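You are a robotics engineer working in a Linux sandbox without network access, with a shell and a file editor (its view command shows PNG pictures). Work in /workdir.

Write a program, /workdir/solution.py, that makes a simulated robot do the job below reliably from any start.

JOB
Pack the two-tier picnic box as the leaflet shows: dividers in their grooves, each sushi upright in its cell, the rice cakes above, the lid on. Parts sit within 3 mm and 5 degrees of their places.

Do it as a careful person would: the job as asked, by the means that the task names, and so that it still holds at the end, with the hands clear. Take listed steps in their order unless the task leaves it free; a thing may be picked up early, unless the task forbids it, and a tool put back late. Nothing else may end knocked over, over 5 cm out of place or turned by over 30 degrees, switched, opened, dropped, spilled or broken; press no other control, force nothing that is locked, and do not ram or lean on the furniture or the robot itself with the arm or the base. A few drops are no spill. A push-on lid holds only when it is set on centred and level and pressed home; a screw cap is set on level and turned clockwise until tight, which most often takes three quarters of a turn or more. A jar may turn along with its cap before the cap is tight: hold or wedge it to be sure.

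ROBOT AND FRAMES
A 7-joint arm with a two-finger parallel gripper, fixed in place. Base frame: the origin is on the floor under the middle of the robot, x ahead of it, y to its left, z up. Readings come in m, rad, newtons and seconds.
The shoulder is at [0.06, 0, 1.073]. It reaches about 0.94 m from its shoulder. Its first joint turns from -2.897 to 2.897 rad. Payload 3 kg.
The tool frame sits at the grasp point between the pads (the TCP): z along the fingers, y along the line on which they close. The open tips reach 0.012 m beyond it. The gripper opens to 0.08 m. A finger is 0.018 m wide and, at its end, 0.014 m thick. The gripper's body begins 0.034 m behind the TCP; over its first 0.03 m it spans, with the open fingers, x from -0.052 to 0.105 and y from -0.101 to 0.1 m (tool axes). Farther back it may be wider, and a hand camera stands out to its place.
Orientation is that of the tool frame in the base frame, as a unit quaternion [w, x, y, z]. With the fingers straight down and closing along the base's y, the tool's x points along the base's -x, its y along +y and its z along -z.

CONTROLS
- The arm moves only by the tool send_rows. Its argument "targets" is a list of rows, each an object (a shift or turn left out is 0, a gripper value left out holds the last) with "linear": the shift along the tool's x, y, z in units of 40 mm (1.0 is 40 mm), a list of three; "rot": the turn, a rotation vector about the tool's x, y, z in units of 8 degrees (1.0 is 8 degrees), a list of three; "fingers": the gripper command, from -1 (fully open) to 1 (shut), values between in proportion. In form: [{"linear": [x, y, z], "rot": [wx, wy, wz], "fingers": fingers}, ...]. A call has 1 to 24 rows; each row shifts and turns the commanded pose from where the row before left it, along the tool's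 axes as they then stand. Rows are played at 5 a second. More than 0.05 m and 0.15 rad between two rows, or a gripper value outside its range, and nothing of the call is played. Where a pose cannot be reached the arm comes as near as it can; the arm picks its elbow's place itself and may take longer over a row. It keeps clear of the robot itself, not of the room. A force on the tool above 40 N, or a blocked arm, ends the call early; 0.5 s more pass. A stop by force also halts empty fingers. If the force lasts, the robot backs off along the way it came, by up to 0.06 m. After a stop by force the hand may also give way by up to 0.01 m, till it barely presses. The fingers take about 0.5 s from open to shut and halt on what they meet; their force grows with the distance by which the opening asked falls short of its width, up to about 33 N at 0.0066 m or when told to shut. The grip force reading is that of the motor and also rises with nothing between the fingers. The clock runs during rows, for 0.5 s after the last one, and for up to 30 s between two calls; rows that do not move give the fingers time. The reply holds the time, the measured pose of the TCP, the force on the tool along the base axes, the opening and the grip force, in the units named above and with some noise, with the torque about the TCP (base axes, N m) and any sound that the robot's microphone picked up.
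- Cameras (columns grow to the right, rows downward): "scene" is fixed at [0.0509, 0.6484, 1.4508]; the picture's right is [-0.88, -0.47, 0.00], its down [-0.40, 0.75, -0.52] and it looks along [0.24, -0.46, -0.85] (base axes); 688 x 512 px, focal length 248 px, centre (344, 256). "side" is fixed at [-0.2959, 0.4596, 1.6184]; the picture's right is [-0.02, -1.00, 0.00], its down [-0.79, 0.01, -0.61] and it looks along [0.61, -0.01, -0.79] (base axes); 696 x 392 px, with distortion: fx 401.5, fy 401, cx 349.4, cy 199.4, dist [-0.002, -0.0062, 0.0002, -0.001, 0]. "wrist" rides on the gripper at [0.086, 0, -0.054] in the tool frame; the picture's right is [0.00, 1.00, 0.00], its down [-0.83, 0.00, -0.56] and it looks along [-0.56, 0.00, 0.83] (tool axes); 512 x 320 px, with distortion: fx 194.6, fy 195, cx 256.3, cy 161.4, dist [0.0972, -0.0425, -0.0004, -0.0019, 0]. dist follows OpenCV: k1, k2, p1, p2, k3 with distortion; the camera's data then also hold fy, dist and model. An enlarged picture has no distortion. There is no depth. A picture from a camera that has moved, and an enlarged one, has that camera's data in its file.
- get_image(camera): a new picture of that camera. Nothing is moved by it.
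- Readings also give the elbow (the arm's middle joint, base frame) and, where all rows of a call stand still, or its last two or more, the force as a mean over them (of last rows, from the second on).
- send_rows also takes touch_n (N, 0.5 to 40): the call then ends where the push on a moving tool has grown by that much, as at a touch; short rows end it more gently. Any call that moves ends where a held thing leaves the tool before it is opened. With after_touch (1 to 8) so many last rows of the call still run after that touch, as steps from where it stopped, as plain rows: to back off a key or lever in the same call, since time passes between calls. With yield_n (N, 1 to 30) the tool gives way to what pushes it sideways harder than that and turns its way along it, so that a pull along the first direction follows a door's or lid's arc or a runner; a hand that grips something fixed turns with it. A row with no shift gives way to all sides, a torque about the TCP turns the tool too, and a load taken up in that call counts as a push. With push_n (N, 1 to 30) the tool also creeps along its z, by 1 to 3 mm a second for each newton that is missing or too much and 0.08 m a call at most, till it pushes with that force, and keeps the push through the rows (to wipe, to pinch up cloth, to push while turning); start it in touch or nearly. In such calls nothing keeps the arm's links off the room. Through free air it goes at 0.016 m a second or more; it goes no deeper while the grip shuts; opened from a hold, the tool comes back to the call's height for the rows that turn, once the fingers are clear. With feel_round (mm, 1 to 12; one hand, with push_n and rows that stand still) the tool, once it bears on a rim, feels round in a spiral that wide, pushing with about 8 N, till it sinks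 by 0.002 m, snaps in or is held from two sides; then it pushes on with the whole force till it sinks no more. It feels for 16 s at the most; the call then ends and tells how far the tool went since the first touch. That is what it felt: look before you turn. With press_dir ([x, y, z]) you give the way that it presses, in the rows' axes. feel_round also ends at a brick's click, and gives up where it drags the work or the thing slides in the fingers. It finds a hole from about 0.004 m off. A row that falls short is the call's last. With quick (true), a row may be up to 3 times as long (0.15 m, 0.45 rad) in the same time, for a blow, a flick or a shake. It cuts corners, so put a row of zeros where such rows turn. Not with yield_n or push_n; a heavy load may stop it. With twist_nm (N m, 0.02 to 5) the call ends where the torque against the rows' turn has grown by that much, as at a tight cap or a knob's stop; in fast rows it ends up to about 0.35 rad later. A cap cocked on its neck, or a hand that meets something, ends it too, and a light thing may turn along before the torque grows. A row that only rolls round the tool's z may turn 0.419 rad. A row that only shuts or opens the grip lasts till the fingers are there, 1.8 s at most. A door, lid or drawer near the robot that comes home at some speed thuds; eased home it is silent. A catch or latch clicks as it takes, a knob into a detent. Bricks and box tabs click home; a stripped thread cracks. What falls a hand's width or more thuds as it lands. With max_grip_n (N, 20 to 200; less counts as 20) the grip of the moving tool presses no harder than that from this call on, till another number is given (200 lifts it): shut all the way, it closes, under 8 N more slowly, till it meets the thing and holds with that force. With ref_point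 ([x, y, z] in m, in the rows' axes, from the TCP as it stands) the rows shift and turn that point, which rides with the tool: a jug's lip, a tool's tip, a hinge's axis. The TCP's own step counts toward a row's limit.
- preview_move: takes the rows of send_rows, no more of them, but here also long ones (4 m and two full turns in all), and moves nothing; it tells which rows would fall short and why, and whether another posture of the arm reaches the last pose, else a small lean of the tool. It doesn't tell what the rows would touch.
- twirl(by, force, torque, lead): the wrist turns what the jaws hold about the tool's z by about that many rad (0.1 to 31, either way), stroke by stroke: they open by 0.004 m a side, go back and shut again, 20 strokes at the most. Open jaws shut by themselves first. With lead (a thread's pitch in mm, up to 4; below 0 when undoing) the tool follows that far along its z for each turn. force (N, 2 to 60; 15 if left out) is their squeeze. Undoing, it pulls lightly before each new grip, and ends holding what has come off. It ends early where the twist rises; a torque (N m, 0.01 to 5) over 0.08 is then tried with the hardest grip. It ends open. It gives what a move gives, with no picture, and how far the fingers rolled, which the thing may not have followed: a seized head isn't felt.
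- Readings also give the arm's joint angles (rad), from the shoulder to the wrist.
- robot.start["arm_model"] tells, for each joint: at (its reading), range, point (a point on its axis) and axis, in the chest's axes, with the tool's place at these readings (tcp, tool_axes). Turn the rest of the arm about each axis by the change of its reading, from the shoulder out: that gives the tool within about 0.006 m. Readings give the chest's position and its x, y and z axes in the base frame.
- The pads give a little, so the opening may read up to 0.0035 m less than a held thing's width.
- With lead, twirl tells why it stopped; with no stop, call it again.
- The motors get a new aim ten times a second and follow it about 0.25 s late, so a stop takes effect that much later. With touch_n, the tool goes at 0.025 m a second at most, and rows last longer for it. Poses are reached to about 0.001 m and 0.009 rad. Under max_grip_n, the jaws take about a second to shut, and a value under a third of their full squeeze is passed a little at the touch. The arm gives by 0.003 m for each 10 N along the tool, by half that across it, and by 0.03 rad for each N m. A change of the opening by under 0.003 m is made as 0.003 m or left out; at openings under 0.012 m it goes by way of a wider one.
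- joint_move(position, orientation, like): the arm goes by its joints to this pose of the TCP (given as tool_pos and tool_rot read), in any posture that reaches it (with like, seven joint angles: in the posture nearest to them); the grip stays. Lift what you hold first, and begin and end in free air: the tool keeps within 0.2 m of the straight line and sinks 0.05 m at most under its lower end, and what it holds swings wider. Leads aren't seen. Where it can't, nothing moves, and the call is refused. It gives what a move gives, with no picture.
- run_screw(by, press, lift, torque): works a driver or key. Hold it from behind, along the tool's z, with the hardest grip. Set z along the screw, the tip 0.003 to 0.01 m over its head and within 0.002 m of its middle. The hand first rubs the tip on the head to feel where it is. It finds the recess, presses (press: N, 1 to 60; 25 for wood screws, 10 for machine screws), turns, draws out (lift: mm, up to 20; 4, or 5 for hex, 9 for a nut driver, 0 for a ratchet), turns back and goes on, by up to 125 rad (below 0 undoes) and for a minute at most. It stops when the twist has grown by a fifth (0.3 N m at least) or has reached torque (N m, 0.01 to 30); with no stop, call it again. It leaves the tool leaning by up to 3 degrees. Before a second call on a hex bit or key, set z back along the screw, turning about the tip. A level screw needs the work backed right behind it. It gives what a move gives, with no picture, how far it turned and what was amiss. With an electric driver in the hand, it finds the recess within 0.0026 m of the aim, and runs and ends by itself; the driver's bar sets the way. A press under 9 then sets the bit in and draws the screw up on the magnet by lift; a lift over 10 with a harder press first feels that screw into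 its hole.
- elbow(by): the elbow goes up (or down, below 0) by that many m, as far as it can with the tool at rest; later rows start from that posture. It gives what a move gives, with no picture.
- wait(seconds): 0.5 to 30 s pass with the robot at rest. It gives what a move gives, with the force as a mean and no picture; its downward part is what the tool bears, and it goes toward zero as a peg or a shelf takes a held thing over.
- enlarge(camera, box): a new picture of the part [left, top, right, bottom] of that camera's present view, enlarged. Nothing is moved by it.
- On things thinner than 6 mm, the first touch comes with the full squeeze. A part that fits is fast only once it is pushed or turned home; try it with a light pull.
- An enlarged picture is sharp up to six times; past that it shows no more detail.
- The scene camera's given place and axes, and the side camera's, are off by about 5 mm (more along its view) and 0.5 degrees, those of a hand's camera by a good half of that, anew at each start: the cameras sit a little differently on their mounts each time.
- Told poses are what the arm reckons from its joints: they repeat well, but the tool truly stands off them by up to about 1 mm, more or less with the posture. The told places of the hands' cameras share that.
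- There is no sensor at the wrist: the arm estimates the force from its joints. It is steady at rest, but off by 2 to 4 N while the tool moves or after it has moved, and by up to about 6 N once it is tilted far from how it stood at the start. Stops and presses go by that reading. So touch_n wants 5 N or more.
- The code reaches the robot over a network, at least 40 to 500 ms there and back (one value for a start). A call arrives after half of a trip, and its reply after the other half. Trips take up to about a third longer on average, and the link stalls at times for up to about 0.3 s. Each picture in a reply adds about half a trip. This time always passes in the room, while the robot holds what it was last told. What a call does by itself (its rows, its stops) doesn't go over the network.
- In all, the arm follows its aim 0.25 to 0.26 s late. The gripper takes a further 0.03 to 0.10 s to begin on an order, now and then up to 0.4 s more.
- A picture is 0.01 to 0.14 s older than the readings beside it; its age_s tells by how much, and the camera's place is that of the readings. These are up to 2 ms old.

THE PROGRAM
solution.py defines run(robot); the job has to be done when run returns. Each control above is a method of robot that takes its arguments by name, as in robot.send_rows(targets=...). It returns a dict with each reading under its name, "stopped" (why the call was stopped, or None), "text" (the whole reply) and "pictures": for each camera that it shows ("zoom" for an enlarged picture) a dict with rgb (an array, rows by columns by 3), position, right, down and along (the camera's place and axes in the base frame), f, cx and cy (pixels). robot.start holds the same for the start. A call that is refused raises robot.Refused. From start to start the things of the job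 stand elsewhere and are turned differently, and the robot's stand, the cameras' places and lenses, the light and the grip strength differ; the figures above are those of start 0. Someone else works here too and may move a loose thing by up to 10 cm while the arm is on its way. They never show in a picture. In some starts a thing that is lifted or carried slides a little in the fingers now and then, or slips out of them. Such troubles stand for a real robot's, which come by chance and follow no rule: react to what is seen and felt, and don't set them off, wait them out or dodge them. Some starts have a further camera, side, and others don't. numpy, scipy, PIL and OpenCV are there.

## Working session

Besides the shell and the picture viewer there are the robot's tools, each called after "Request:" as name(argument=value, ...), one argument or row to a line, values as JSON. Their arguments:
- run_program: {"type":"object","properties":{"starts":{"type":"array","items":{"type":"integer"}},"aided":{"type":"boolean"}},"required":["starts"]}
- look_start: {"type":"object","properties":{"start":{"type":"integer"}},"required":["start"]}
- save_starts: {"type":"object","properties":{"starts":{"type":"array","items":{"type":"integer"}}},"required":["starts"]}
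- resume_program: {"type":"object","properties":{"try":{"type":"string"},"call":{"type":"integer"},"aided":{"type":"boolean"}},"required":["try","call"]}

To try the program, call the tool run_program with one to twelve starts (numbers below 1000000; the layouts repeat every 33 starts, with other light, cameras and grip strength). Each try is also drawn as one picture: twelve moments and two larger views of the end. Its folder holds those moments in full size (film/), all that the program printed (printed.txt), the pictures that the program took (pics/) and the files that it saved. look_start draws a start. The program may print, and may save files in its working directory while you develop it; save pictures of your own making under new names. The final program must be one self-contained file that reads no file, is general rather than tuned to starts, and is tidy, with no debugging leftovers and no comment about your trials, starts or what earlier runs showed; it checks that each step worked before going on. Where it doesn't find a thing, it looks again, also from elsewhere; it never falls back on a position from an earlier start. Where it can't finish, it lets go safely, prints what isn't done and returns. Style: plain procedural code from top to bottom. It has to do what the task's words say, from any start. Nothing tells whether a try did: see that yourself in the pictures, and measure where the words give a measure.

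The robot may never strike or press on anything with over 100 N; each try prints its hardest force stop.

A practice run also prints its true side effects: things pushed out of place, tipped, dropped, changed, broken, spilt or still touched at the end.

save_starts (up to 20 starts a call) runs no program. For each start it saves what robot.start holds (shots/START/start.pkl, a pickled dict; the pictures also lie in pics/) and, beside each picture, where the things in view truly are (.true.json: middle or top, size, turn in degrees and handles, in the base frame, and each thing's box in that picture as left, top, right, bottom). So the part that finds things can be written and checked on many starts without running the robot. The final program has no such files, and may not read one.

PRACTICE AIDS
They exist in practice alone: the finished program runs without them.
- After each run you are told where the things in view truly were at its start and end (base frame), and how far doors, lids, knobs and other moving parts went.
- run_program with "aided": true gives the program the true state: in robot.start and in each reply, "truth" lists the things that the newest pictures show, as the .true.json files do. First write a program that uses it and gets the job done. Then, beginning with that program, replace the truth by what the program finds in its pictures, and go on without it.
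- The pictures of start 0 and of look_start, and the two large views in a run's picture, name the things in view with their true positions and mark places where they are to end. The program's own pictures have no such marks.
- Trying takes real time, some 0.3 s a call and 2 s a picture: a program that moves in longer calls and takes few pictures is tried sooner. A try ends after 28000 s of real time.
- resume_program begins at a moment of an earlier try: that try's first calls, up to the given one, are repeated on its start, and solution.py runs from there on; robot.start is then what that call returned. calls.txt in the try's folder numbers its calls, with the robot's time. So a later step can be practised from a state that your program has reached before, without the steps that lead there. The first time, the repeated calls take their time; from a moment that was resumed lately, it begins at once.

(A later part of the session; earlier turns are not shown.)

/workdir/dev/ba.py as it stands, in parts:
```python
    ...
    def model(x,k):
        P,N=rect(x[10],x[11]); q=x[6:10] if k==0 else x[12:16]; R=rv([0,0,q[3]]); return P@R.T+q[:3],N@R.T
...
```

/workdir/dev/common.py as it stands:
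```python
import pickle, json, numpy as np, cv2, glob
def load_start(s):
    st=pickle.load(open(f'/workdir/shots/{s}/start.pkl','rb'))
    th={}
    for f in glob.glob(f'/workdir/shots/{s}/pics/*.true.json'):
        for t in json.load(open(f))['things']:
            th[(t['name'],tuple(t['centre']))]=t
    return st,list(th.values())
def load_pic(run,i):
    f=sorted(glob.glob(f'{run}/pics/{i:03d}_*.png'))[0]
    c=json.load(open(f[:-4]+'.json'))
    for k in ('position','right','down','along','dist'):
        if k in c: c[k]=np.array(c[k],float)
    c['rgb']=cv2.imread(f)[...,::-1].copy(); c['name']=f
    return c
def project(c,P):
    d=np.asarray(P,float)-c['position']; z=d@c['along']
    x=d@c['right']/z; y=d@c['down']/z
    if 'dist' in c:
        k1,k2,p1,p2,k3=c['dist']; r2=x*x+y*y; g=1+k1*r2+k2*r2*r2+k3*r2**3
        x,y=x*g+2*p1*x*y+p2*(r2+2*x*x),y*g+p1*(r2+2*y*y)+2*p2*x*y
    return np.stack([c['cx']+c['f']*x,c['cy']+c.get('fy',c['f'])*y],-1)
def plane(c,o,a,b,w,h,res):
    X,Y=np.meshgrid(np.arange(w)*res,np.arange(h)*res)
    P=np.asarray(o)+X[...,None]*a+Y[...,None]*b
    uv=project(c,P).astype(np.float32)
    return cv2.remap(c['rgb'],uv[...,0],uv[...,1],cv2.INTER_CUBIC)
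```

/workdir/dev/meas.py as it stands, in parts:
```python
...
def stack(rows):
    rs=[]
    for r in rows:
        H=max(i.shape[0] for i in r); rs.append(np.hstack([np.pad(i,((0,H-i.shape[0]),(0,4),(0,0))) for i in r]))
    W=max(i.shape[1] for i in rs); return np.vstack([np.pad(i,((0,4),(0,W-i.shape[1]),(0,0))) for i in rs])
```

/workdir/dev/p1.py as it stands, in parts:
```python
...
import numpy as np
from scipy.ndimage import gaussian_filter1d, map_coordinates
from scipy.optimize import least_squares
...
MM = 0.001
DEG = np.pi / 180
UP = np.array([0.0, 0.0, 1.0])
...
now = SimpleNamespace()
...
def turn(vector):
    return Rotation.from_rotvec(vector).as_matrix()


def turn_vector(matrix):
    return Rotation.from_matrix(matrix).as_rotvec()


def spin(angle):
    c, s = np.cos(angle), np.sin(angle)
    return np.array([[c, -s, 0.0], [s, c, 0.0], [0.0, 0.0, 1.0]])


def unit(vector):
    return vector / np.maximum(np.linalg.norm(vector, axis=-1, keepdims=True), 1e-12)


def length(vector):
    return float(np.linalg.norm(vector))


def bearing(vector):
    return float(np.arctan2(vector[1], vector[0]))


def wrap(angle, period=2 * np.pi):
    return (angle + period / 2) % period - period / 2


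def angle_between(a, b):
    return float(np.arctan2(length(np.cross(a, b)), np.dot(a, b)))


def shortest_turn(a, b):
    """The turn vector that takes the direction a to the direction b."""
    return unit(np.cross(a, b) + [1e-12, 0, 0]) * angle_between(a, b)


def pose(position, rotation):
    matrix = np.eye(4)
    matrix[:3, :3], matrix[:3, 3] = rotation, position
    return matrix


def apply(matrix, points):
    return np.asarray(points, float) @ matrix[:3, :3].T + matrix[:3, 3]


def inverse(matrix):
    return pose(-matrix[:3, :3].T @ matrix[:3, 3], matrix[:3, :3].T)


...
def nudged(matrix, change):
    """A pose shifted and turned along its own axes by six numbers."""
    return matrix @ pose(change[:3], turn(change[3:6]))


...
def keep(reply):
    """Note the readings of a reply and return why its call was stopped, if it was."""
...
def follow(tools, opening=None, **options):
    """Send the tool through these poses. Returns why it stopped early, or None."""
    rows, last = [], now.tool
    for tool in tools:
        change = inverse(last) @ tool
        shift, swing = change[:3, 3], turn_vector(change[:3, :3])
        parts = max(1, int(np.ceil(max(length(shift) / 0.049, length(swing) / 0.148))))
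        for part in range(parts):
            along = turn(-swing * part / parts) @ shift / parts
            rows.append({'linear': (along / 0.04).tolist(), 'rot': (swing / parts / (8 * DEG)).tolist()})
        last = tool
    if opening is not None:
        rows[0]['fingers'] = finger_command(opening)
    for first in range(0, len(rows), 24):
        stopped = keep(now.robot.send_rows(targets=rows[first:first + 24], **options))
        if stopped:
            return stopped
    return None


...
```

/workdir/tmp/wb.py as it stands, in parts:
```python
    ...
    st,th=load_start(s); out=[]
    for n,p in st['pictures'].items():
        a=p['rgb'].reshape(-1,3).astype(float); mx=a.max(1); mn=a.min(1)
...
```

View /workdir/tmp/c2.png

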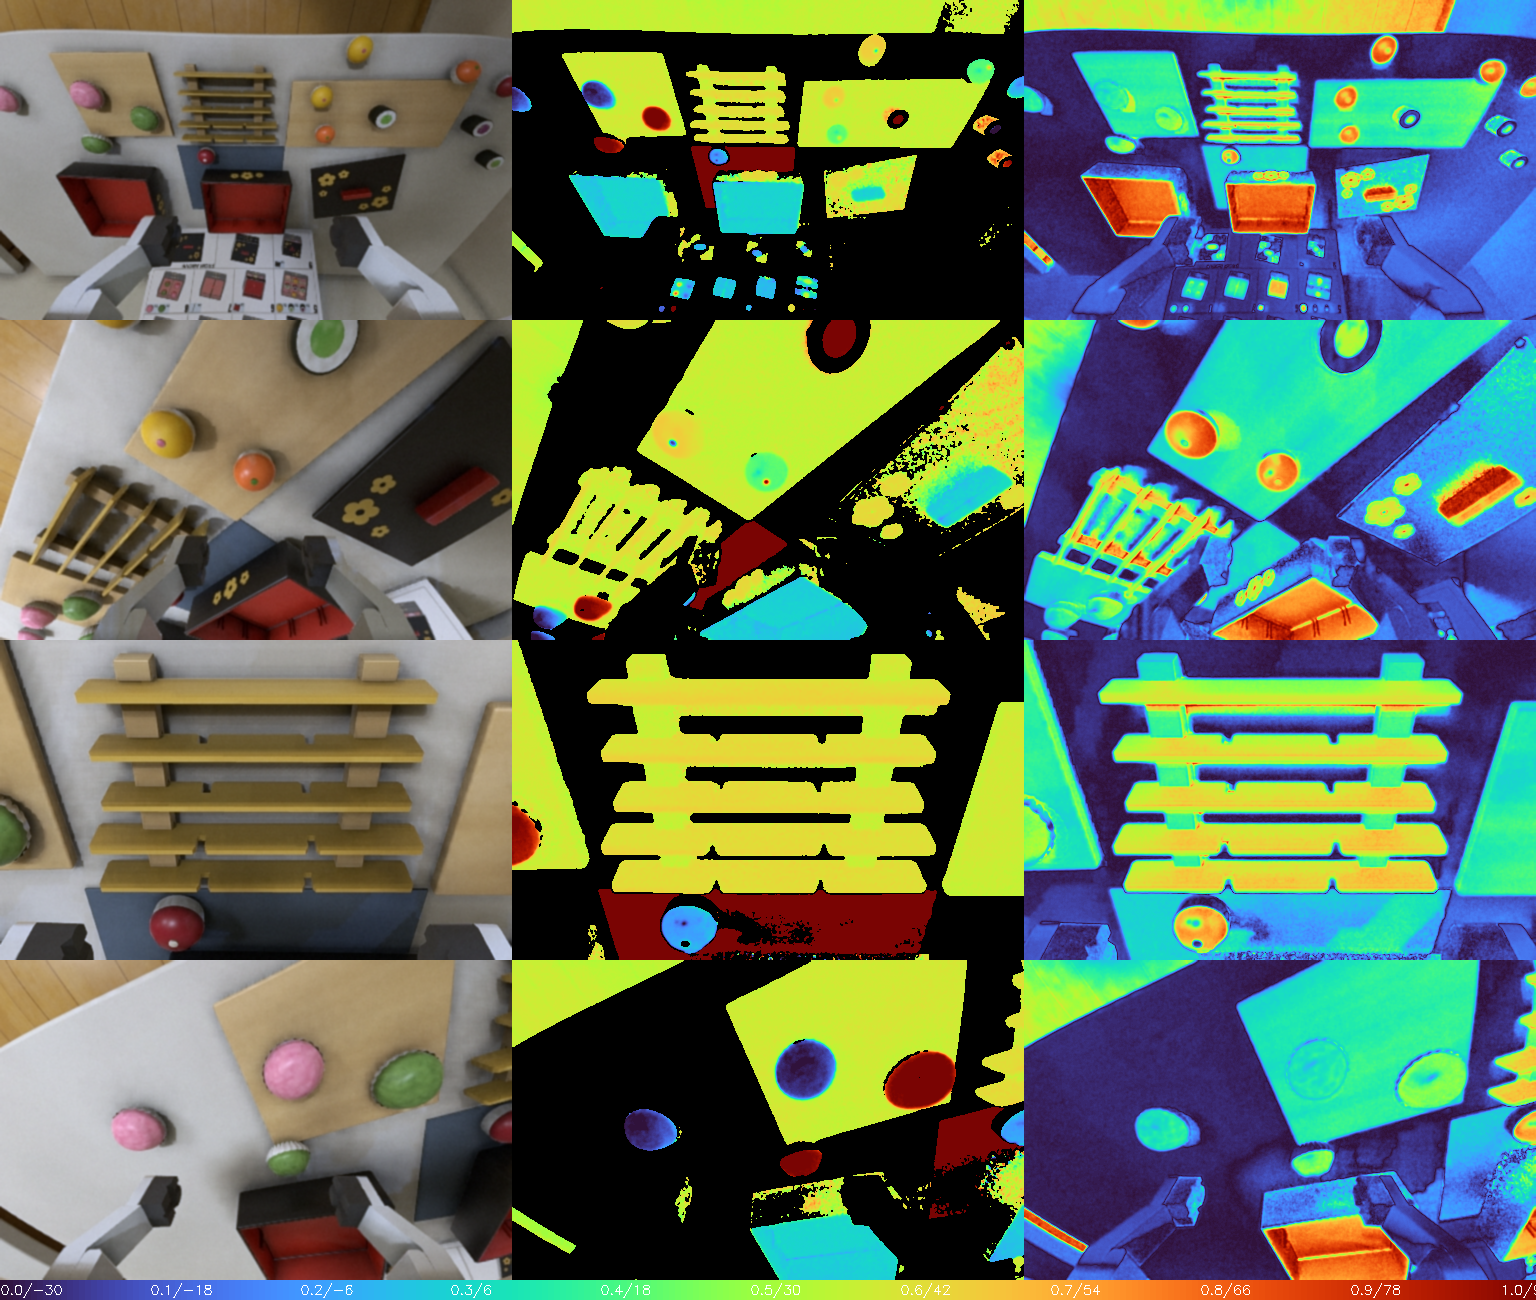

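```bash
cd /workdir && cat > dev/p2.py <<'E'


# ---------------------------------------------------------------- pictures

# Ranges of hue (degrees), saturation and brightness, with the table as neutral grey of brightness 1.
COLOURS = {
    'red': ((-3, 11), (0.5, 2), (0.1, 9)),
    'tuna': ((-22, -2), (0.45, 2), (0.1, 9)),
    'salmon': ((11, 28), (0.5, 2), (0.25, 9)),
    'egg': ((38, 60), (0.58, 2), (0.25, 9)),
    'gold': ((38, 60), (0.38, 2), (0.12, 9)),
    'wood': ((24, 60), (0.22, 2), (0.15, 9)),
    'pink': ((-40, -4), (0.15, 0.58), (0.4, 9)),
    'green': ((68, 135), (0.22, 2), (0.2, 9)),
    'plum': ((-75, -24), (0.3, 2), (0.12, 9)),
    'white': ((-200, 400), (-1, 0.2), (0.45, 9)),
    'black': ((-200, 400), (-1, 0.6), (-1, 0.3)),
}


def balance(raws):
    """Gains that turn the pale table in these pictures into a grey of brightness 1."""
    colours = np.vstack([raw['rgb'][::3, ::3].reshape(-1, 3) for raw in raws]).astype(float)
    most, least = colours.max(1), colours.min(1)
    pale = colours[(most > 60) & (most < 245) & (most - least < 0.36 * most)]
    if len(pale) < 100:
        return np.full(3, 1 / 130)
    return 1 / (np.median(pale / pale.mean(1, keepdims=True), 0) * np.median(pale.mean(1)))


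def develop(raw, gains, on_hand):
    axes = Rotation.from_matrix(np.column_stack([raw['right'], raw['down'], raw['along']])).as_matrix()
    rgb = cv2.GaussianBlur((raw['rgb'] * gains).astype(np.float32), (0, 0), 0.7)
    picture = SimpleNamespace(
        rgb=rgb, hsv=cv2.cvtColor(rgb, cv2.COLOR_RGB2HSV), told=pose(raw['position'], axes), on_hand=on_hand,
        focal=np.array([raw['f'], raw.get('fy', raw['f'])]), centre=np.array([raw['cx'], raw['cy']]) - 0.5,
        dist=np.array(raw.get('dist', np.zeros(5)), float), size=np.array(rgb.shape[1::-1]),
        tool=now.tool, opening=now.opening, open_view=np.ones(rgb.shape[:2], np.uint8), maps={})
    if on_hand:
        for side in (1, -1):
            for low, high in hand_boxes(now.opening)[:3]:
                cover(picture, apply(now.tool, corners(low, high) * [1, side, 1]), picture.open_view, 0)
    return picture


def corners(low, high):
    return np.array([[x, y, z] for x in (low[0], high[0]) for y in (low[1], high[1]) for z in (low[2], high[2])])


def camera(picture):
    return picture.told @ now.correction if picture.on_hand else picture.told


def project(picture, points, eye=None):
    """Pixel places and depths of points."""
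    local = apply(inverse(camera(picture) if eye is None else eye), points)
    depth = np.maximum(local[..., 2], 1e-3)
    x, y = local[..., 0] / depth, local[..., 1] / depth
    k1, k2, p1, p2, k3 = picture.dist
    r2 = np.minimum(x * x + y * y, 2.6)
    gain = 1 + r2 * (k1 + r2 * (k2 + r2 * k3))
    if p1 or p2:
        x, y = np.clip(x, -3, 3), np.clip(y, -3, 3)
    flat = np.stack([x * gain + 2 * p1 * x * y + p2 * (r2 + 2 * x * x),
                     y * gain + 2 * p2 * x * y + p1 * (r2 + 2 * y * y)], -1)
    return flat * picture.focal + picture.centre, depth


def rays(picture, spots):
    flat = (np.asarray(spots, float).reshape(-1, 1, 2) - picture.centre) / picture.focal
    flat = cv2.undistortPoints(flat, np.eye(3), picture.dist).reshape(-1, 2)
    return unit(np.c_[flat, np.ones(len(flat))] @ camera(picture)[:3, :3].T)


def onto_level(picture, spots, height):
    """Where the rays through these pixels meet a level plane."""
    origin, ways = camera(picture)[:3, 3], rays(picture, spots)
    return origin + ways * (height - origin[2]) / np.minimum(ways[:, 2:], -0.05)


def cover(picture, points, mask, value):
    """Paint the convex outline of some points into a mask."""
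    spots = np.clip(project(picture, points)[0], -4000, 4000)
    cv2.fillConvexPoly(mask, cv2.convexHull(np.round(spots).astype(np.int32)), value)


def sample(image, spots):
    return map_coordinates(image, [spots[..., 1], spots[..., 0]], order=1)


def in_view(picture, points):
    return sample(picture.open_view, project(picture, points)[0]) > 0


def likeness(picture, colour):
    """A map, from 0 to 1, of how well each pixel matches a colour."""
    if colour not in picture.maps:
        if colour == 'redness':
            value = 1.5 * (picture.rgb[..., 0] - picture.rgb[..., 1])
        elif colour == 'darkness':
            value = -0.7 * np.log(picture.hsv[..., 2] + 0.1)
        else:
            hue = (picture.hsv[..., 0] + 120) % 360 - 120
            value = 1.0
            for channel, (low, high), soft in zip((hue, picture.hsv[..., 1], picture.hsv[..., 2]),
                                                  COLOURS[colour], (5, 0.14, 0.12)):
                value = value * np.clip(np.minimum(channel - low, high - channel) / soft + 0.5, 0, 1)
        picture.maps[colour] = value.astype(np.float32)
    return picture.maps[colour]


def blobs(picture, mask, least=12):
    """Outlines of the patches of a mask, each with whether it is wholly in view."""
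    clear = cv2.erode(picture.open_view, np.ones((3, 3), np.uint8), borderValue=0)
    found = cv2.findContours(mask.astype(np.uint8) & picture.open_view, cv2.RETR_EXTERNAL, cv2.CHAIN_APPROX_NONE)[0]
    return [(c[:, 0], clear[c[:, 0, 1], c[:, 0, 0]].all()) for c in found if cv2.contourArea(c) >= least]


def take(points=None):
    """A wrist picture; with points, enlarged to show just them."""
    if points is not None:
        spots = project(now.lens, points, now.tool @ now.mount @ now.correction)[0]
        low, high = np.maximum(spots.min(0), 0), np.minimum(spots.max(0), now.lens.size)
        half = now.lens.size * max(np.max((high - low) / now.lens.size), 1 / 6) / 2
        if np.all(high > low) and half[0] < 0.43 * now.lens.size[0]:
            middle = np.clip((low + high) / 2, half, now.lens.size - half)
            reply = now.robot.enlarge(camera='wrist', box=np.r_[middle - half, middle + half].astype(int).tolist())
            return develop(reply['pictures']['zoom'], now.gains, True)
    return develop(now.robot.get_image(camera='wrist')['pictures']['wrist'], now.gains, True)


# ---------------------------------------------------------------- fitting models to edges

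def edge(start, end, colour, spacing=4 * MM):
    """A straight model edge; seen from the camera, the colour lies to its left."""
    start, end = np.asarray(start, float), np.asarray(end, float)
    count = max(2, round(length(end - start) / spacing))
    shares = (np.arange(count)[:, None] + 0.5) / count
    return start + shares * (end - start), np.tile(unit(end - start), (count, 1)), colour


def circle(radius, height, count=40):
    angles = np.arange(count) * 2 * np.pi / count
    c, s = np.cos(angles), np.sin(angles)
    return np.c_[radius * c, radius * s, np.full(count, height)], np.c_[-s, c, 0 * c]


def rectangle(half, height, colour, spacing=4 * MM):
    ring = [[half[0] * x, half[1] * y, height] for x, y in ((1, -1), (1, 1), (-1, 1), (-1, -1))]
    return [edge(ring[i - 1], ring[i], colour, spacing) for i in range(4)]


def trace(picture, points, tangents, colour, reach):
    """Search across model edges for where a colour begins.

    Returns the places found, the unit normals, which of them count, and which could be seen at all."""
    spots, depth = project(picture, points)
    along = unit(project(picture, points + 0.2 * MM * tangents)[0] - spots)
    inward = along[:, ::-1] * [1, -1]
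    width = np.clip(reach * picture.focal[0] / np.median(depth), 2, 70)
    steps = np.arange(-np.ceil(width) - 3, np.ceil(width) + 3.1, 0.5)
    grid = (spots[:, None, None] + steps[None, :, None, None] * inward[:, None, None]
            + np.array([-1.5, 0, 1.5])[None, None, :, None] * along[:, None, None])
    profile = sample(likeness(picture, colour), grid).mean(2)
    shown = minimum_filter1d(sample(picture.open_view, grid[:, :, 1]), 11, axis=1) > 0
    rise = (gaussian_filter1d(profile, 2.0, axis=1, order=1) * shown)[:, 5:-5]
    steps, rows = steps[5:-5], np.arange(len(points))
    best = (rise * (1 - 0.4 * (steps / width) ** 2))[:, 1:-1].argmax(1) + 1
    before, peak, after = rise[rows, best - 1], rise[rows, best], rise[rows, best + 1]
    offset = steps[best] + np.clip(0.25 * (before - after) / np.minimum(before - 2 * peak + after, -1e-9), -0.5, 0.5)
    visible = shown[:, shown.shape[1] // 2]
    return spots + offset[:, None] * inward, inward, visible & (peak > 0.018) & (peak >= np.maximum(before, after)), visible


def fit(pictures, model, start, spread, reaches, calibrate=False):
    """Move a model from a starting pose till its edges lie on those in the pictures.

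    model(eye, picture) lists the edges as seen from a place in the model's own frame; spread says how
    far each of the pose's six numbers may stray. Returns the pose and the share of edges that match."""
    spread = np.maximum(np.r_[spread, [3 * MM] * 3 + [0.6 * DEG] * 3 if calibrate else []], 1e-7)
    change, correction, share = np.zeros(len(spread)), now.correction, 0.0

    def errors(change):
        place, parts = nudged(start, change), []
        for picture, points, found, inward in matches:
            eye = picture.told @ nudged(correction, change[6:]) if calibrate else None
            spots, depth = project(picture, apply(place, points), eye)
            parts.append(np.sum((spots - found) * inward, 1) * depth / picture.focal[0])
        return np.concatenate(parts)

    for reach in reaches:
        place, matches, possible = nudged(start, change), [], 0
        for picture in pictures:
            edges = model(apply(inverse(place), camera(picture)[:3, 3]), picture)
            for colour in {colour for points, _, colour in edges if len(points)}:
                points, tangents = (np.vstack([e[i] for e in edges if e[2] == colour]) for i in (0, 1))
                found, inward, good, visible = trace(picture, apply(place, points), tangents @ place[:3, :3].T,
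                                                     colour, reach)
                matches.append((picture, points[good], found[good], inward[good]))
                possible += visible.sum()
        if sum(len(match[1]) for match in matches) < 8:
            return place, 0.0
        for _ in range(3):
            error = errors(change)
            slopes = np.column_stack([(errors(change + 1e-5 * step) - error) / 1e-5 for step in np.eye(len(change))])
            weights = 1 / (1 + (error / max(reach / 4, 0.3 * MM)) ** 2) / MM ** 2
            change = change - np.linalg.solve(slopes.T @ (weights[:, None] * slopes) + np.diag(spread ** -2),
                                              slopes.T @ (weights * error) + change / spread ** 2)
        if calibrate:
            now.correction = nudged(correction, change[6:])
        share = np.sum(np.abs(errors(change)) < max(reaches[-1] / 2, 0.8 * MM)) / max(possible, 1)
    return nudged(start, change), share
E
cat > dev/p3.py <<'E'


# ---------------------------------------------------------------- the tiers

TIER_HALF = np.array([95, 83]) * MM
TIER_RED_HALF = np.array([90.7, 78.95]) * MM
TIER_HEIGHT, TIER_RED_TOP, TIER_FLOOR, TIER_PITCH = 50 * MM, 49.5 * MM, 7 * MM, 47 * MM
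LEVEL = np.array([30 * MM, 30 * MM, 30 * MM, 0, 0, 20 * DEG])


def hand_boxes(opening):
    """The hand as boxes (low and high corner) on the +y side of the tool frame; the first three are a finger."""
    gap = opening / 2 / MM
    return np.array([
        [[-9, gap, -6], [9, gap + 14, 12]],
        [[-10.5, gap, -14], [10.5, gap + 18.5, -6]],
        [[-10.5, gap, -34], [10.5, gap + 25, -14]],
        [[-32, -102, -105], [32, 102, -34]],
        [[-53, -18, -100], [0, 18, -48]],
        [[0, -16, -80], [106, 16, -35]],
        [[-48, -48, -200], [48, 48, -100]]]) * MM


def tier_edges(eye, picture):
    return rectangle(TIER_RED_HALF, TIER_RED_TOP, 'redness')


def spot_tiers(picture):
    """Rough poses of open tiers: red level rectangles, their distance told by their size."""
    origin, places = camera(picture)[:3, 3], []
    mask = cv2.morphologyEx((likeness(picture, 'red') > 0.5).astype(np.uint8), cv2.MORPH_OPEN, np.ones((3, 3)))
    for outline, whole in blobs(picture, mask, 300):
        flat = (onto_level(picture, outline, origin[2] - 1) - origin)[:, :2].astype(np.float32)
        middle, sides, angle = cv2.minAreaRect(flat)
        scale = np.sqrt(4 * TIER_RED_HALF.prod() / (sides[0] * sides[1]))
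        filled = cv2.contourArea(flat) / (sides[0] * sides[1])
        if filled > 0.85 and 1.04 < max(sides) / min(sides) < 1.28 and scale < 1.1:
            foot = origin + scale * np.r_[middle, -1] - TIER_RED_TOP * UP
            place = pose(foot, spin(angle * DEG + (sides[1] > sides[0]) * np.pi / 2))
            place, share = fit([picture], tier_edges, place, LEVEL, np.array([8, 4, 2]) * MM * max(1, scale / 0.3))
            if share > 0.7:
                places.append(place)
    return places
E
sed -i 's/from scipy.ndimage import gaussian_filter1d, map_coordinates/from scipy.ndimage import gaussian_filter1d, map_coordinates, minimum_filter1d/; /^from scipy.optimize/d' dev/p1.py
cat > dev/off.py <<'E'
# offline loader: from off import *
import glob as _g, pickle, sys, time
exec(compile(''.join(open(f).read() for f in sorted(_g.glob('/workdir/dev/p[0-9].py'))),'sol','exec'))
from common import load_start, load_pic
np.set_printoptions(precision=4,suppress=True,linewidth=170)
now.correction=np.eye(4)
def load_cap(run):
    d=pickle.load(open(f'/workdir/runs/{run}/cap.pkl','rb')); now.correction=np.eye(4)
    now.gains=balance([d['log'][0]['pic']]); P=[]
    for l in d['log']:
        now.tool=l['tool']; now.opening=l['opening']; p=develop(l['pic'],now.gains,True); p.tag=l['tag']; P.append(p)
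    return P,d['start']['truth'],d
def show(p,k=1):
    im=np.clip(p.rgb[...,::-1]*150,0,255).astype(np.uint8); im[p.open_view==0]//=2
    return cv2.resize(im,None,fx=k,fy=k,interpolation=cv2.INTER_CUBIC)
def draw(im,p,model,place,k=1,col=(255,255,0)):
    for pts,_,c in model(apply(inverse(place),camera(p)[:3,3]),p):
        if len(pts):
            for u in project(p,apply(place,pts))[0]:
                if abs(u).max()<3000: cv2.circle(im,tuple(np.round(((u+.5)*k-.5)*16).astype(int)),12,col,-1,cv2.LINE_AA,4)
    return im
def sheet(ims,cols,name='/workdir/tmp/m.png'):
    H=max(i.shape[0] for i in ims); W=max(i.shape[1] for i in ims); ims=[np.pad(i,((0,H-i.shape[0]),(0,W-i.shape[1]),(0,0))) for i in ims]
    while len(ims)%cols: ims.append(ims[0]*0)
    cv2.imwrite(name,np.vstack([np.hstack(ims[i:i+cols]) for i in range(0,len(ims),cols)]))
def ps(T): return f"{np.round(T[:3,3]*1000,1)} yaw {np.degrees(bearing(T[:3,0])):.1f} tilt {np.degrees(angle_between(T[:3,2],UP)):.1f}"
E
cat > tmp/t1.py <<'E'
import sys; sys.path.insert(0,'dev')
from off import *
for s in range(20):
    st,th=load_start(s); keep(st); out=[]
    for n,raw in st['pictures'].items():
        p=develop(raw,balance([raw]),n=='wrist')
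        for T in spot_tiers(p):
            t=min([t for t in th if 'tier' in t['name']],key=lambda t:length(T[:2,3]-t['centre'][:2]))
            e=T[:3,3]+0.025*UP-t['centre']; out.append(f"{n[:2]}:{t['name'][0]}({e[0]*1e3:.0f},{e[1]*1e3:.0f},{e[2]*1e3:.0f},{wrap(bearing(T[:3,0])/DEG-t['yaw'],180):.0f})")
    print(s,' '.join(out))
for r in ('007_start2','007_start7','007_start12'):
    P,th,d=load_cap(r); t0=time.time()
    print([ [ps(T) for T in spot_tiers(P[i])] for i in (0,)])
    T=spot_tiers(P[2])[0]
    T,sh=fit(P[1:5],tier_edges,T,LEVEL,np.array([8,4,2,1,1])*MM,True)
    print(r,ps(T),sh,th[0]['centre'],th[0]['yaw'],now.correction[:3,3]*1e3,turn_vector(now.correction[:3,:3])/DEG,time.time()-t0)
    for i in (0,1,2,3,4,6,7): print('   ',i,[ps(T) for T in spot_tiers(P[i])])
E
python3 tmp/t1.py
```

```text
0 sc:l(2,5,5,0) sc:u(-0,9,9,0) si:l(-1,3,-1,-0) si:u(-5,3,1,-1)
1 sc:u(3,-4,5,0) sc:l(3,-11,7,0) si:u(-1,-2,4,0) si:l(1,-5,6,-0)
2 sc:l(-3,-7,1,-1) wr:l(-1,-5,1,-0) si:l(-5,3,-3,-0) si:u(-1,3,-9,-0)
3 sc:l(-0,-8,7,-0) sc:u(-2,-7,8,-0) wr:l(-2,0,5,-0) si:l(-3,0,3,-0) si:u(-9,1,5,-0)
4 sc:l(2,10,-0,0) sc:u(-1,13,1,0) wr:l(-4,3,2,0) si:u(-5,-2,6,-0) si:l(-3,-4,9,-0)
5 sc:l(1,-3,7,-1) sc:u(-3,-3,9,-0) wr:u(-3,0,-3,0) wr:l(-1,-1,-3,-0) si:u(4,-3,-3,-0) si:l(6,-3,-4,-0)
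6 sc:l(3,1,4,0) sc:u(2,2,3,0) wr:l(-3,-6,-2,1) si:u(3,-1,-5,0) si:l(4,-2,-5,0)
7 sc:u(-11,4,-10,-0) wr:u(-8,0,7,-1) si:l(-1,-2,3,-0)
8 sc:u(-1,2,-15,-0) sc:l(-6,-15,-3,0) si:u(-3,1,-3,0) si:l(-2,-1,-4,0)
9 sc:u(-5,-12,-2,-1) sc:l(-3,-13,-0,-0) wr:u(-3,4,8,-0) wr:l(-2,3,7,0) si:u(-5,-7,9,-0) si:l(-4,-10,11,0)
10 sc:u(-4,-4,4,1) sc:l(-4,-5,5,-0)
11 sc:u(-5,-1,6,1) sc:l(-6,-7,7,0) wr:u(-4,-3,7,0) wr:l(-9,-5,11,-0) si:u(2,-4,-5,0) si:l(2,-4,-4,-0)
12 sc:u(6,-16,13,-1) sc:l(10,-15,15,-1) wr:l(-6,0,1,1) si:u(-1,-5,6,-0) si:l(2,-10,10,0)
13 sc:u(-8,-5,-6,1) sc:l(-8,-4,-9,1) wr:u(-4,1,-5,0)
14 sc:l(-4,-4,-3,-0) sc:u(-8,-4,-2,-0) wr:l(5,6,-7,0) si:u(-0,-8,-2,0) si:l(1,-10,-3,1)
15 sc:u(5,-9,4,-0) wr:l(-2,-4,1,-0) si:u(-2,4,0,0) si:l(-1,-0,1,1)
16 sc:l(-2,2,-2,-0) sc:u(-6,5,-0,-1) wr:u(2,-2,-6,-1) wr:l(-3,-2,-2,-0) si:u(2,0,6,-1) si:l(4,-1,8,-0)
17 sc:u(-5,8,-3,0) sc:l(-5,7,-2,-0) wr:l(-7,-1,5,-0) si:u(-1,-2,3,0) si:l(-2,-3,3,0)
18 sc:l(-1,-6,-14,-0) sc:u(-1,-6,-16,-1) wr:l(-2,-1,2,0) si:u(7,-2,6,0) si:l(8,-4,7,0)
19 sc:u(-1,-21,8,-0) sc:l(1,-22,8,-0) wr:l(-4,-3,-6,-0) si:u(-4,-1,-2,0) si:l(-4,-5,-1,0)
[['[864.5 292.6 739.1] yaw 40.4 tilt 0.0', '[664.2 492.4 742.8] yaw 133.6 tilt 0.0']]
007_start2 [664.6 495.4 742.7] yaw 133.8 tilt 0.0 0.7514970059880239 [0.664, 0.496, 0.767] -46.0 [ 0.2924  2.492  -2.2941] [ 0.1307  0.0262 -0.2098] 0.1238090991973877
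    0 ['[864.7 293.5 741.9] yaw 40.7 tilt 0.0', '[663.8 493.1 744.8] yaw 133.7 tilt 0.0']
    1 []
    2 ['[664.6 495.5 742.7] yaw 133.8 tilt 0.0']
    3 []
    4 ['[664.5 495.4 742.7] yaw 133.8 tilt 0.0']
    6 ['[864.4 292.8 741.5] yaw 40.7 tilt 0.0']
    7 ['[663.1 493.5 743.4] yaw 133.9 tilt 0.0']
[['[654.4 441.1 745.8] yaw 134.7 tilt 0.0']]
007_start7 [655.6 441.8 743.3] yaw 134.7 tilt 0.0 0.7942942942942943 [0.654, 0.442, 0.767] -45.0 [ 0.1059  2.2176 -1.4527] [ 0.36   -0.2729 -0.0694] 0.12328076362609863
    0 ['[819.9 309.2 741.7] yaw 43.6 tilt 0.0', '[654.8 439.7 745.6] yaw 134.6 tilt 0.0']
    1 ['[655.6 441.7 743.2] yaw 134.7 tilt 0.0']
    2 ['[655.5 441.6 743.5] yaw 134.6 tilt 0.0']
    3 ['[655.6 441.9 743. ] yaw 134.7 tilt 0.0']
    4 ['[655.7 441.8 743. ] yaw 134.8 tilt 0.0']
    6 ['[820.3 308.8 742.3] yaw 43.5 tilt 0.0', '[655.7 440.3 743.9] yaw 134.8 tilt 0.0']
    7 ['[653.4 439.7 745. ] yaw 134.8 tilt 0.0']
[['[848.8 229.9 741.3] yaw 154.9 tilt 0.0', '[644.8 412.1 744.6] yaw 52.4 tilt 0.0']]
007_start12 [647.6 416.5 742.3] yaw 52.5 tilt 0.0 0.7422360248447205 [0.649, 0.415, 0.767] -128.0 [2.1463 1.7387 1.2546] [ 0.023  -0.0756 -0.2039] 0.1160268783569336
    0 ['[849.9 232.5 741.6] yaw 155.1 tilt 0.0', '[645.7 414.4 743.9] yaw 52.5 tilt 0.0']
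    1 ['[647.6 416.4 741.8] yaw 52.5 tilt 0.0']
    2 ['[647.8 416.6 742.2] yaw 52.5 tilt 0.0']
    3 ['[647.8 416.6 742.9] yaw 52.6 tilt 0.0']
    4 ['[647.8 416.4 742.4] yaw 52.6 tilt 0.0']
    6 ['[850.9 232.2 741.3] yaw 155.1 tilt 0.0']
    7 ['[848.8 233.2 743.1] yaw 155.0 tilt 0.0', '[646.8 416.1 742.8] yaw 52.5 tilt 0.0']
```

```bash
cd /workdir && cat > tmp/t2.py <<'E'
import sys; sys.path.insert(0,'dev')
from off import *
ims=[]
for r in ('007_start2','007_start7','007_start12'):
    P,th,d=load_cap(r)
    T=spot_tiers(P[2])[0]
    T,sh=fit(P[1:5],tier_edges,T,LEVEL,np.array([8,4,2,1,1])*MM,True)
    p=P[3]; im=show(p)
    for pts,tan,c in tier_edges(0,0):
        f,inw,good,vis=trace(p,apply(T,pts),tan@T[:3,:3].T,c,1*MM); sp,dep=project(p,apply(T,pts)); e=((sp-f)*inw).sum(1)*dep/p.focal[0]*1e3
        print(r,np.round(np.median(e[good]),2) if good.any() else None,good.sum(),vis.sum(),len(pts))
        for u,g,v in zip(f,good,vis):
            if v: cv2.circle(im,tuple(np.round(u).astype(int)),1,(0,255,0) if g else (255,0,255),-1)
    ims.append(im)
    for i in (5,13):
        p=P[i]; im=np.clip(p.rgb[...,::-1]**0.6*200,0,255).astype(np.uint8)
        for s in (1,-1):
            for x in (9,-9):
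                for y in (0,9,14):
                    for z in (12,-6):
                        u=project(p,apply(p.tool,[x*MM,s*(p.opening/2+y*MM),z*MM]))[0]; cv2.circle(im,tuple(np.round(u).astype(int)),2,(0,255,0) if x>0 else (0,0,255),-1)
        ims.append(im)
sheet(ims,3)
E
python3 tmp/t2.py
```

```text
007_start2 -0.18 10 45 45
007_start2 0.06 35 39 39
007_start2 -0.15 25 44 45
007_start2 0.32 33 36 39
007_start7 -0.17 20 45 45
007_start7 0.12 31 39 39
007_start7 -0.31 17 44 45
007_start7 -0.0 33 35 39
007_start12 -0.09 33 42 45
007_start12 0.51 34 39 39
007_start12 0.17 17 45 45
007_start12 0.05 36 38 39
```

View /workdir/tmp/m.png

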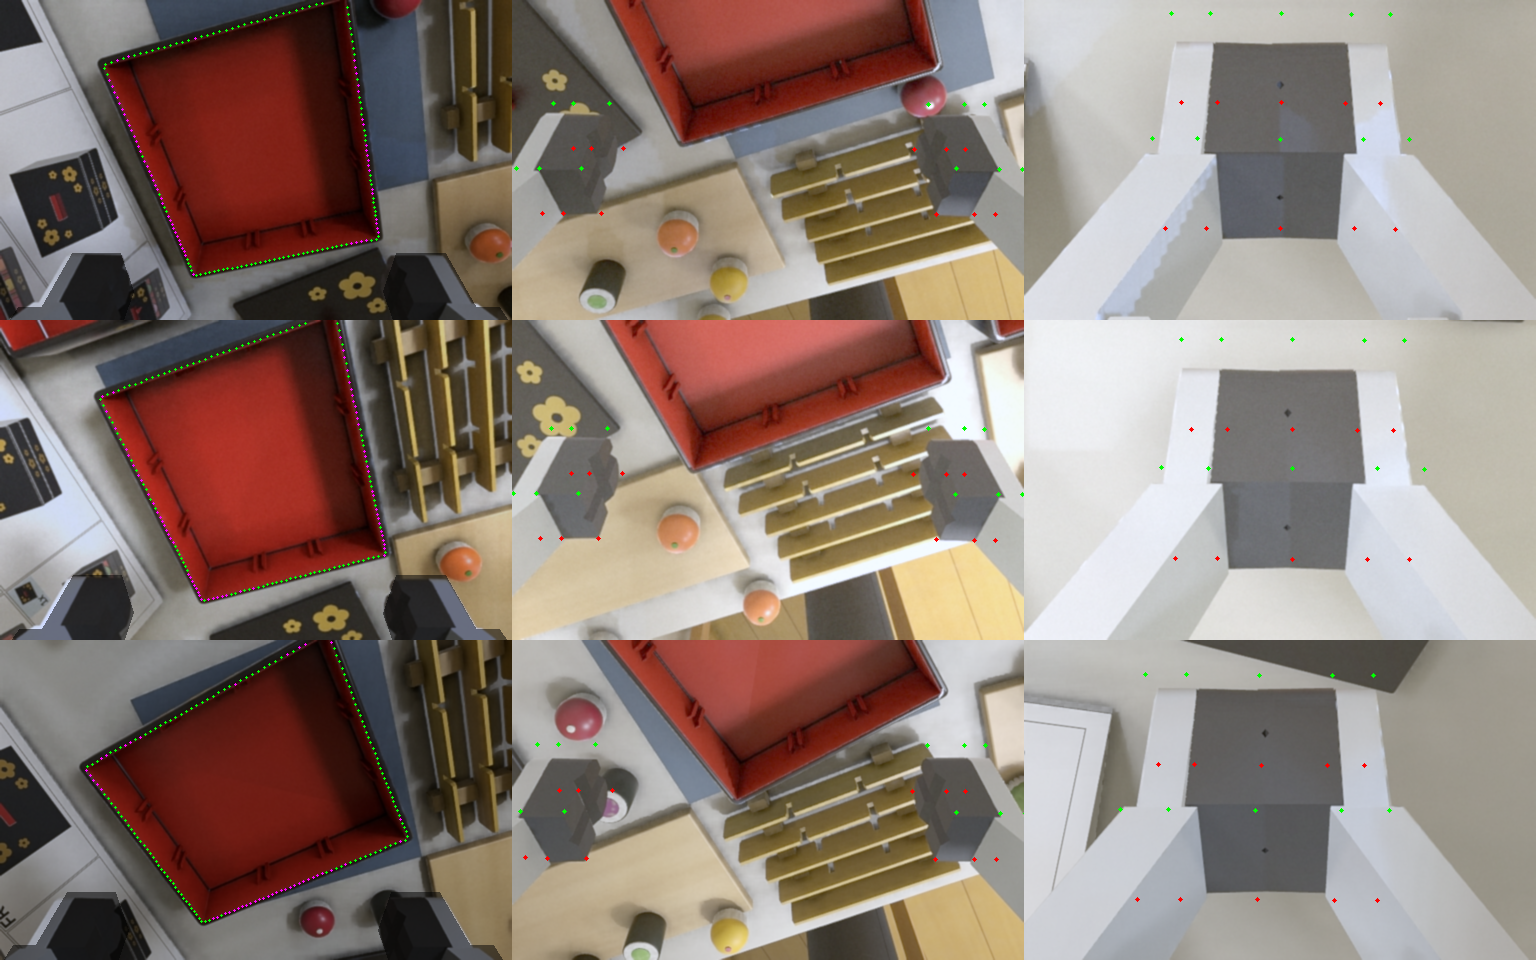

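```bash
cd /workdir && python3 - <<'E'
s=open('dev/p2.py').read()
a=s.index("    rise = (gaussian_filter1d"); b=s.index("def fit(")
s=s[:a]+'''    rise = (gaussian_filter1d(profile, 2.0, axis=1, order=1) * shown)[:, 4:-4]
    before, peak, after, steps = rise[:, :-2], rise[:, 1:-1], rise[:, 2:], steps[5:-5]
    merit = peak * (peak >= np.maximum(before, after)) * (1 - 0.4 * (steps / width) ** 2)
    best = np.arange(len(points)), merit.argmax(1)
    offset = steps + 0.25 * (before - after) / np.minimum(before - 2 * peak + after, -1e-9)
    good, visible = merit[best] > 0.016, shown[:, len(shown[0]) // 2]
    return spots + np.where(good, offset[best], 0)[:, None] * inward, inward, good & visible, visible


'''+s[b:]
s=s.replace('''def trace(''','''def silhouette(body, eye, colour, spacing=2 * MM):
    """The outline of a convex body, given by points, as seen from the eye."""
    view = turn(shortest_turn(body.mean(0) - eye, UP))
    local = (body - eye) @ view.T
    flat = (local[:, :2] / np.maximum(local[:, 2:], 1e-3)).astype(np.float32)
    ring = body[cv2.convexHull(flat, clockwise=True, returnPoints=False)[:, 0]]
    ring = np.vstack([ring, ring[:1]])
    walked = np.r_[0, np.cumsum(np.linalg.norm(np.diff(ring, axis=0), axis=1))]
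    stops = np.arange(spacing / 2, walked[-1], spacing)
    behind, points, ahead = (np.column_stack([np.interp(stops + step, walked, axis) for axis in ring.T])
                             for step in (-0.2 * MM, 0, 0.2 * MM))
    return points, unit(ahead - behind), colour


def part(edges, chosen):
    return edges[0][chosen], edges[1][chosen], edges[2]


def trace(''')
s=s.replace('''def circle(radius, height, count=40):''','''def circle(radius, height, colour=None, count=40):''').replace("np.c_[-s, c, 0 * c]\n","np.c_[-s, c, 0 * c], colour\n")
open('dev/p2.py','w').write(s)
s=open('dev/p1.py').read()
s=s.replace('''        for part in range(parts):
            along = turn(-swing * part / parts)''','''        for done in range(parts):
            along = turn(-swing * done / parts)''')
open('dev/p1.py','w').write(s)
E
cat > dev/p4.py <<'E'


# ---------------------------------------------------------------- the food

# Each kind: the colour that shows from above, the radius of that patch, and the shape.
FOOD = {
    'tuna': ('tuna', 15.5 * MM, 'dome'), 'salmon': ('salmon', 15.5 * MM, 'dome'), 'egg': ('egg', 15.5 * MM, 'dome'),
    'cucumber': ('green', 8.5 * MM, 'roll'), 'plum': ('plum', 8.5 * MM, 'roll'),
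    'pink': ('pink', 18.5 * MM, 'cake'), 'green': ('green', 18.5 * MM, 'cake'),
}


def spot_food(picture):
    """Round patches of the foods' colours and sizes, as (kind, rough middle, merit)."""
    origin, found = camera(picture)[:3, 3], []
    ring = circle(1.0, 0.0, count=20)[0]
    for kind, (colour, radius, shape) in FOOD.items():
        match = likeness(picture, colour)
        mask = np.zeros_like(picture.open_view)
        cv2.drawContours(mask, [outline for outline, _ in blobs(picture, match > 0.5, 8)], -1, 1, -1)
        depth = cv2.distanceTransform(mask, cv2.DIST_L2, 5)
        rows, columns = np.nonzero((depth >= cv2.dilate(depth, np.ones((7, 7)))) & (depth > 1.5))
        if not len(rows):
            continue
        height = now.table + (31 if shape == 'roll' else 23) * MM
        for middle, room in zip(onto_level(picture, np.c_[columns, rows], height), depth[rows, columns]):
            way = middle - origin
            if not 0.4 < room * project(picture, middle)[1] / picture.focal[0] / radius < 1.6 or length(way) > 0.55:
                continue
            around = ring if shape == 'roll' else ring @ turn(shortest_turn(UP, -way)).T

            def share(image, *sizes):
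                spots = project(picture, middle + radius * np.vstack([around * size for size in sizes]))[0]
                shown = sample(picture.open_view, spots) > 0
                return sample(image, spots)[shown].mean() if shown.mean() > 0.6 else np.nan

            for _ in range(3):
                points = middle + radius * np.vstack([around * size for size in (0.7, 1.0, 1.2)])
                weights = sample(match, project(picture, points)[0]) + 1e-3
                middle = onto_level(picture, project(picture, weights @ points / weights.sum())[0], height)[0]
            merit = share(match, 0.45, 0.7) - share(match, 1.4, 1.6)
            if shape == 'roll':
                merit *= min(1, 2 * share(likeness(picture, 'white'), 1.4))
            elif kind in ('egg', 'tuna'):
                merit -= max(0, share(likeness(picture, 'black'), 1.2, 1.4) - 0.5)
            if merit > 0.5:
                found.append((kind, middle, merit))
    found.sort(key=lambda item: -item[2])
    return [item for i, item in enumerate(found)
            if all(length((item[1] - other[1])[:2]) > 22 * MM for other in found[:i])]
E
cat > tmp/t3.py <<'E'
import sys; sys.path.insert(0,'dev')
from off import *
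ims=[]
for r in ('007_start2','007_start7','007_start12'):
    P,th,d=load_cap(r); now.table=0.74
    T=spot_tiers(P[2])[0]
    T,sh=fit(P[1:5],tier_edges,T,LEVEL,np.array([8,4,2,1,1])*MM,True); print(sh)
    for i in (0,6,7,8):
        p=P[i]; im=show(p); t0=time.time(); F=spot_food(p)
        for k,m,me in F:
            u=project(p,m)[0].astype(int); cv2.putText(im,f'{k[:3]}{me*10:.0f}',(u[0]-10,u[1]-8),0,.4,(255,255,0),1); cv2.circle(im,tuple(u),2,(255,255,0),-1)
        ims.append(im)
    print(time.time()-t0)
sheet(ims,4)
E
python3 tmp/t3.py
```

```text
0.9970059880239521
0.04524707794189453
1.0
0.034600019454956055
1.0
0.03912186622619629
```

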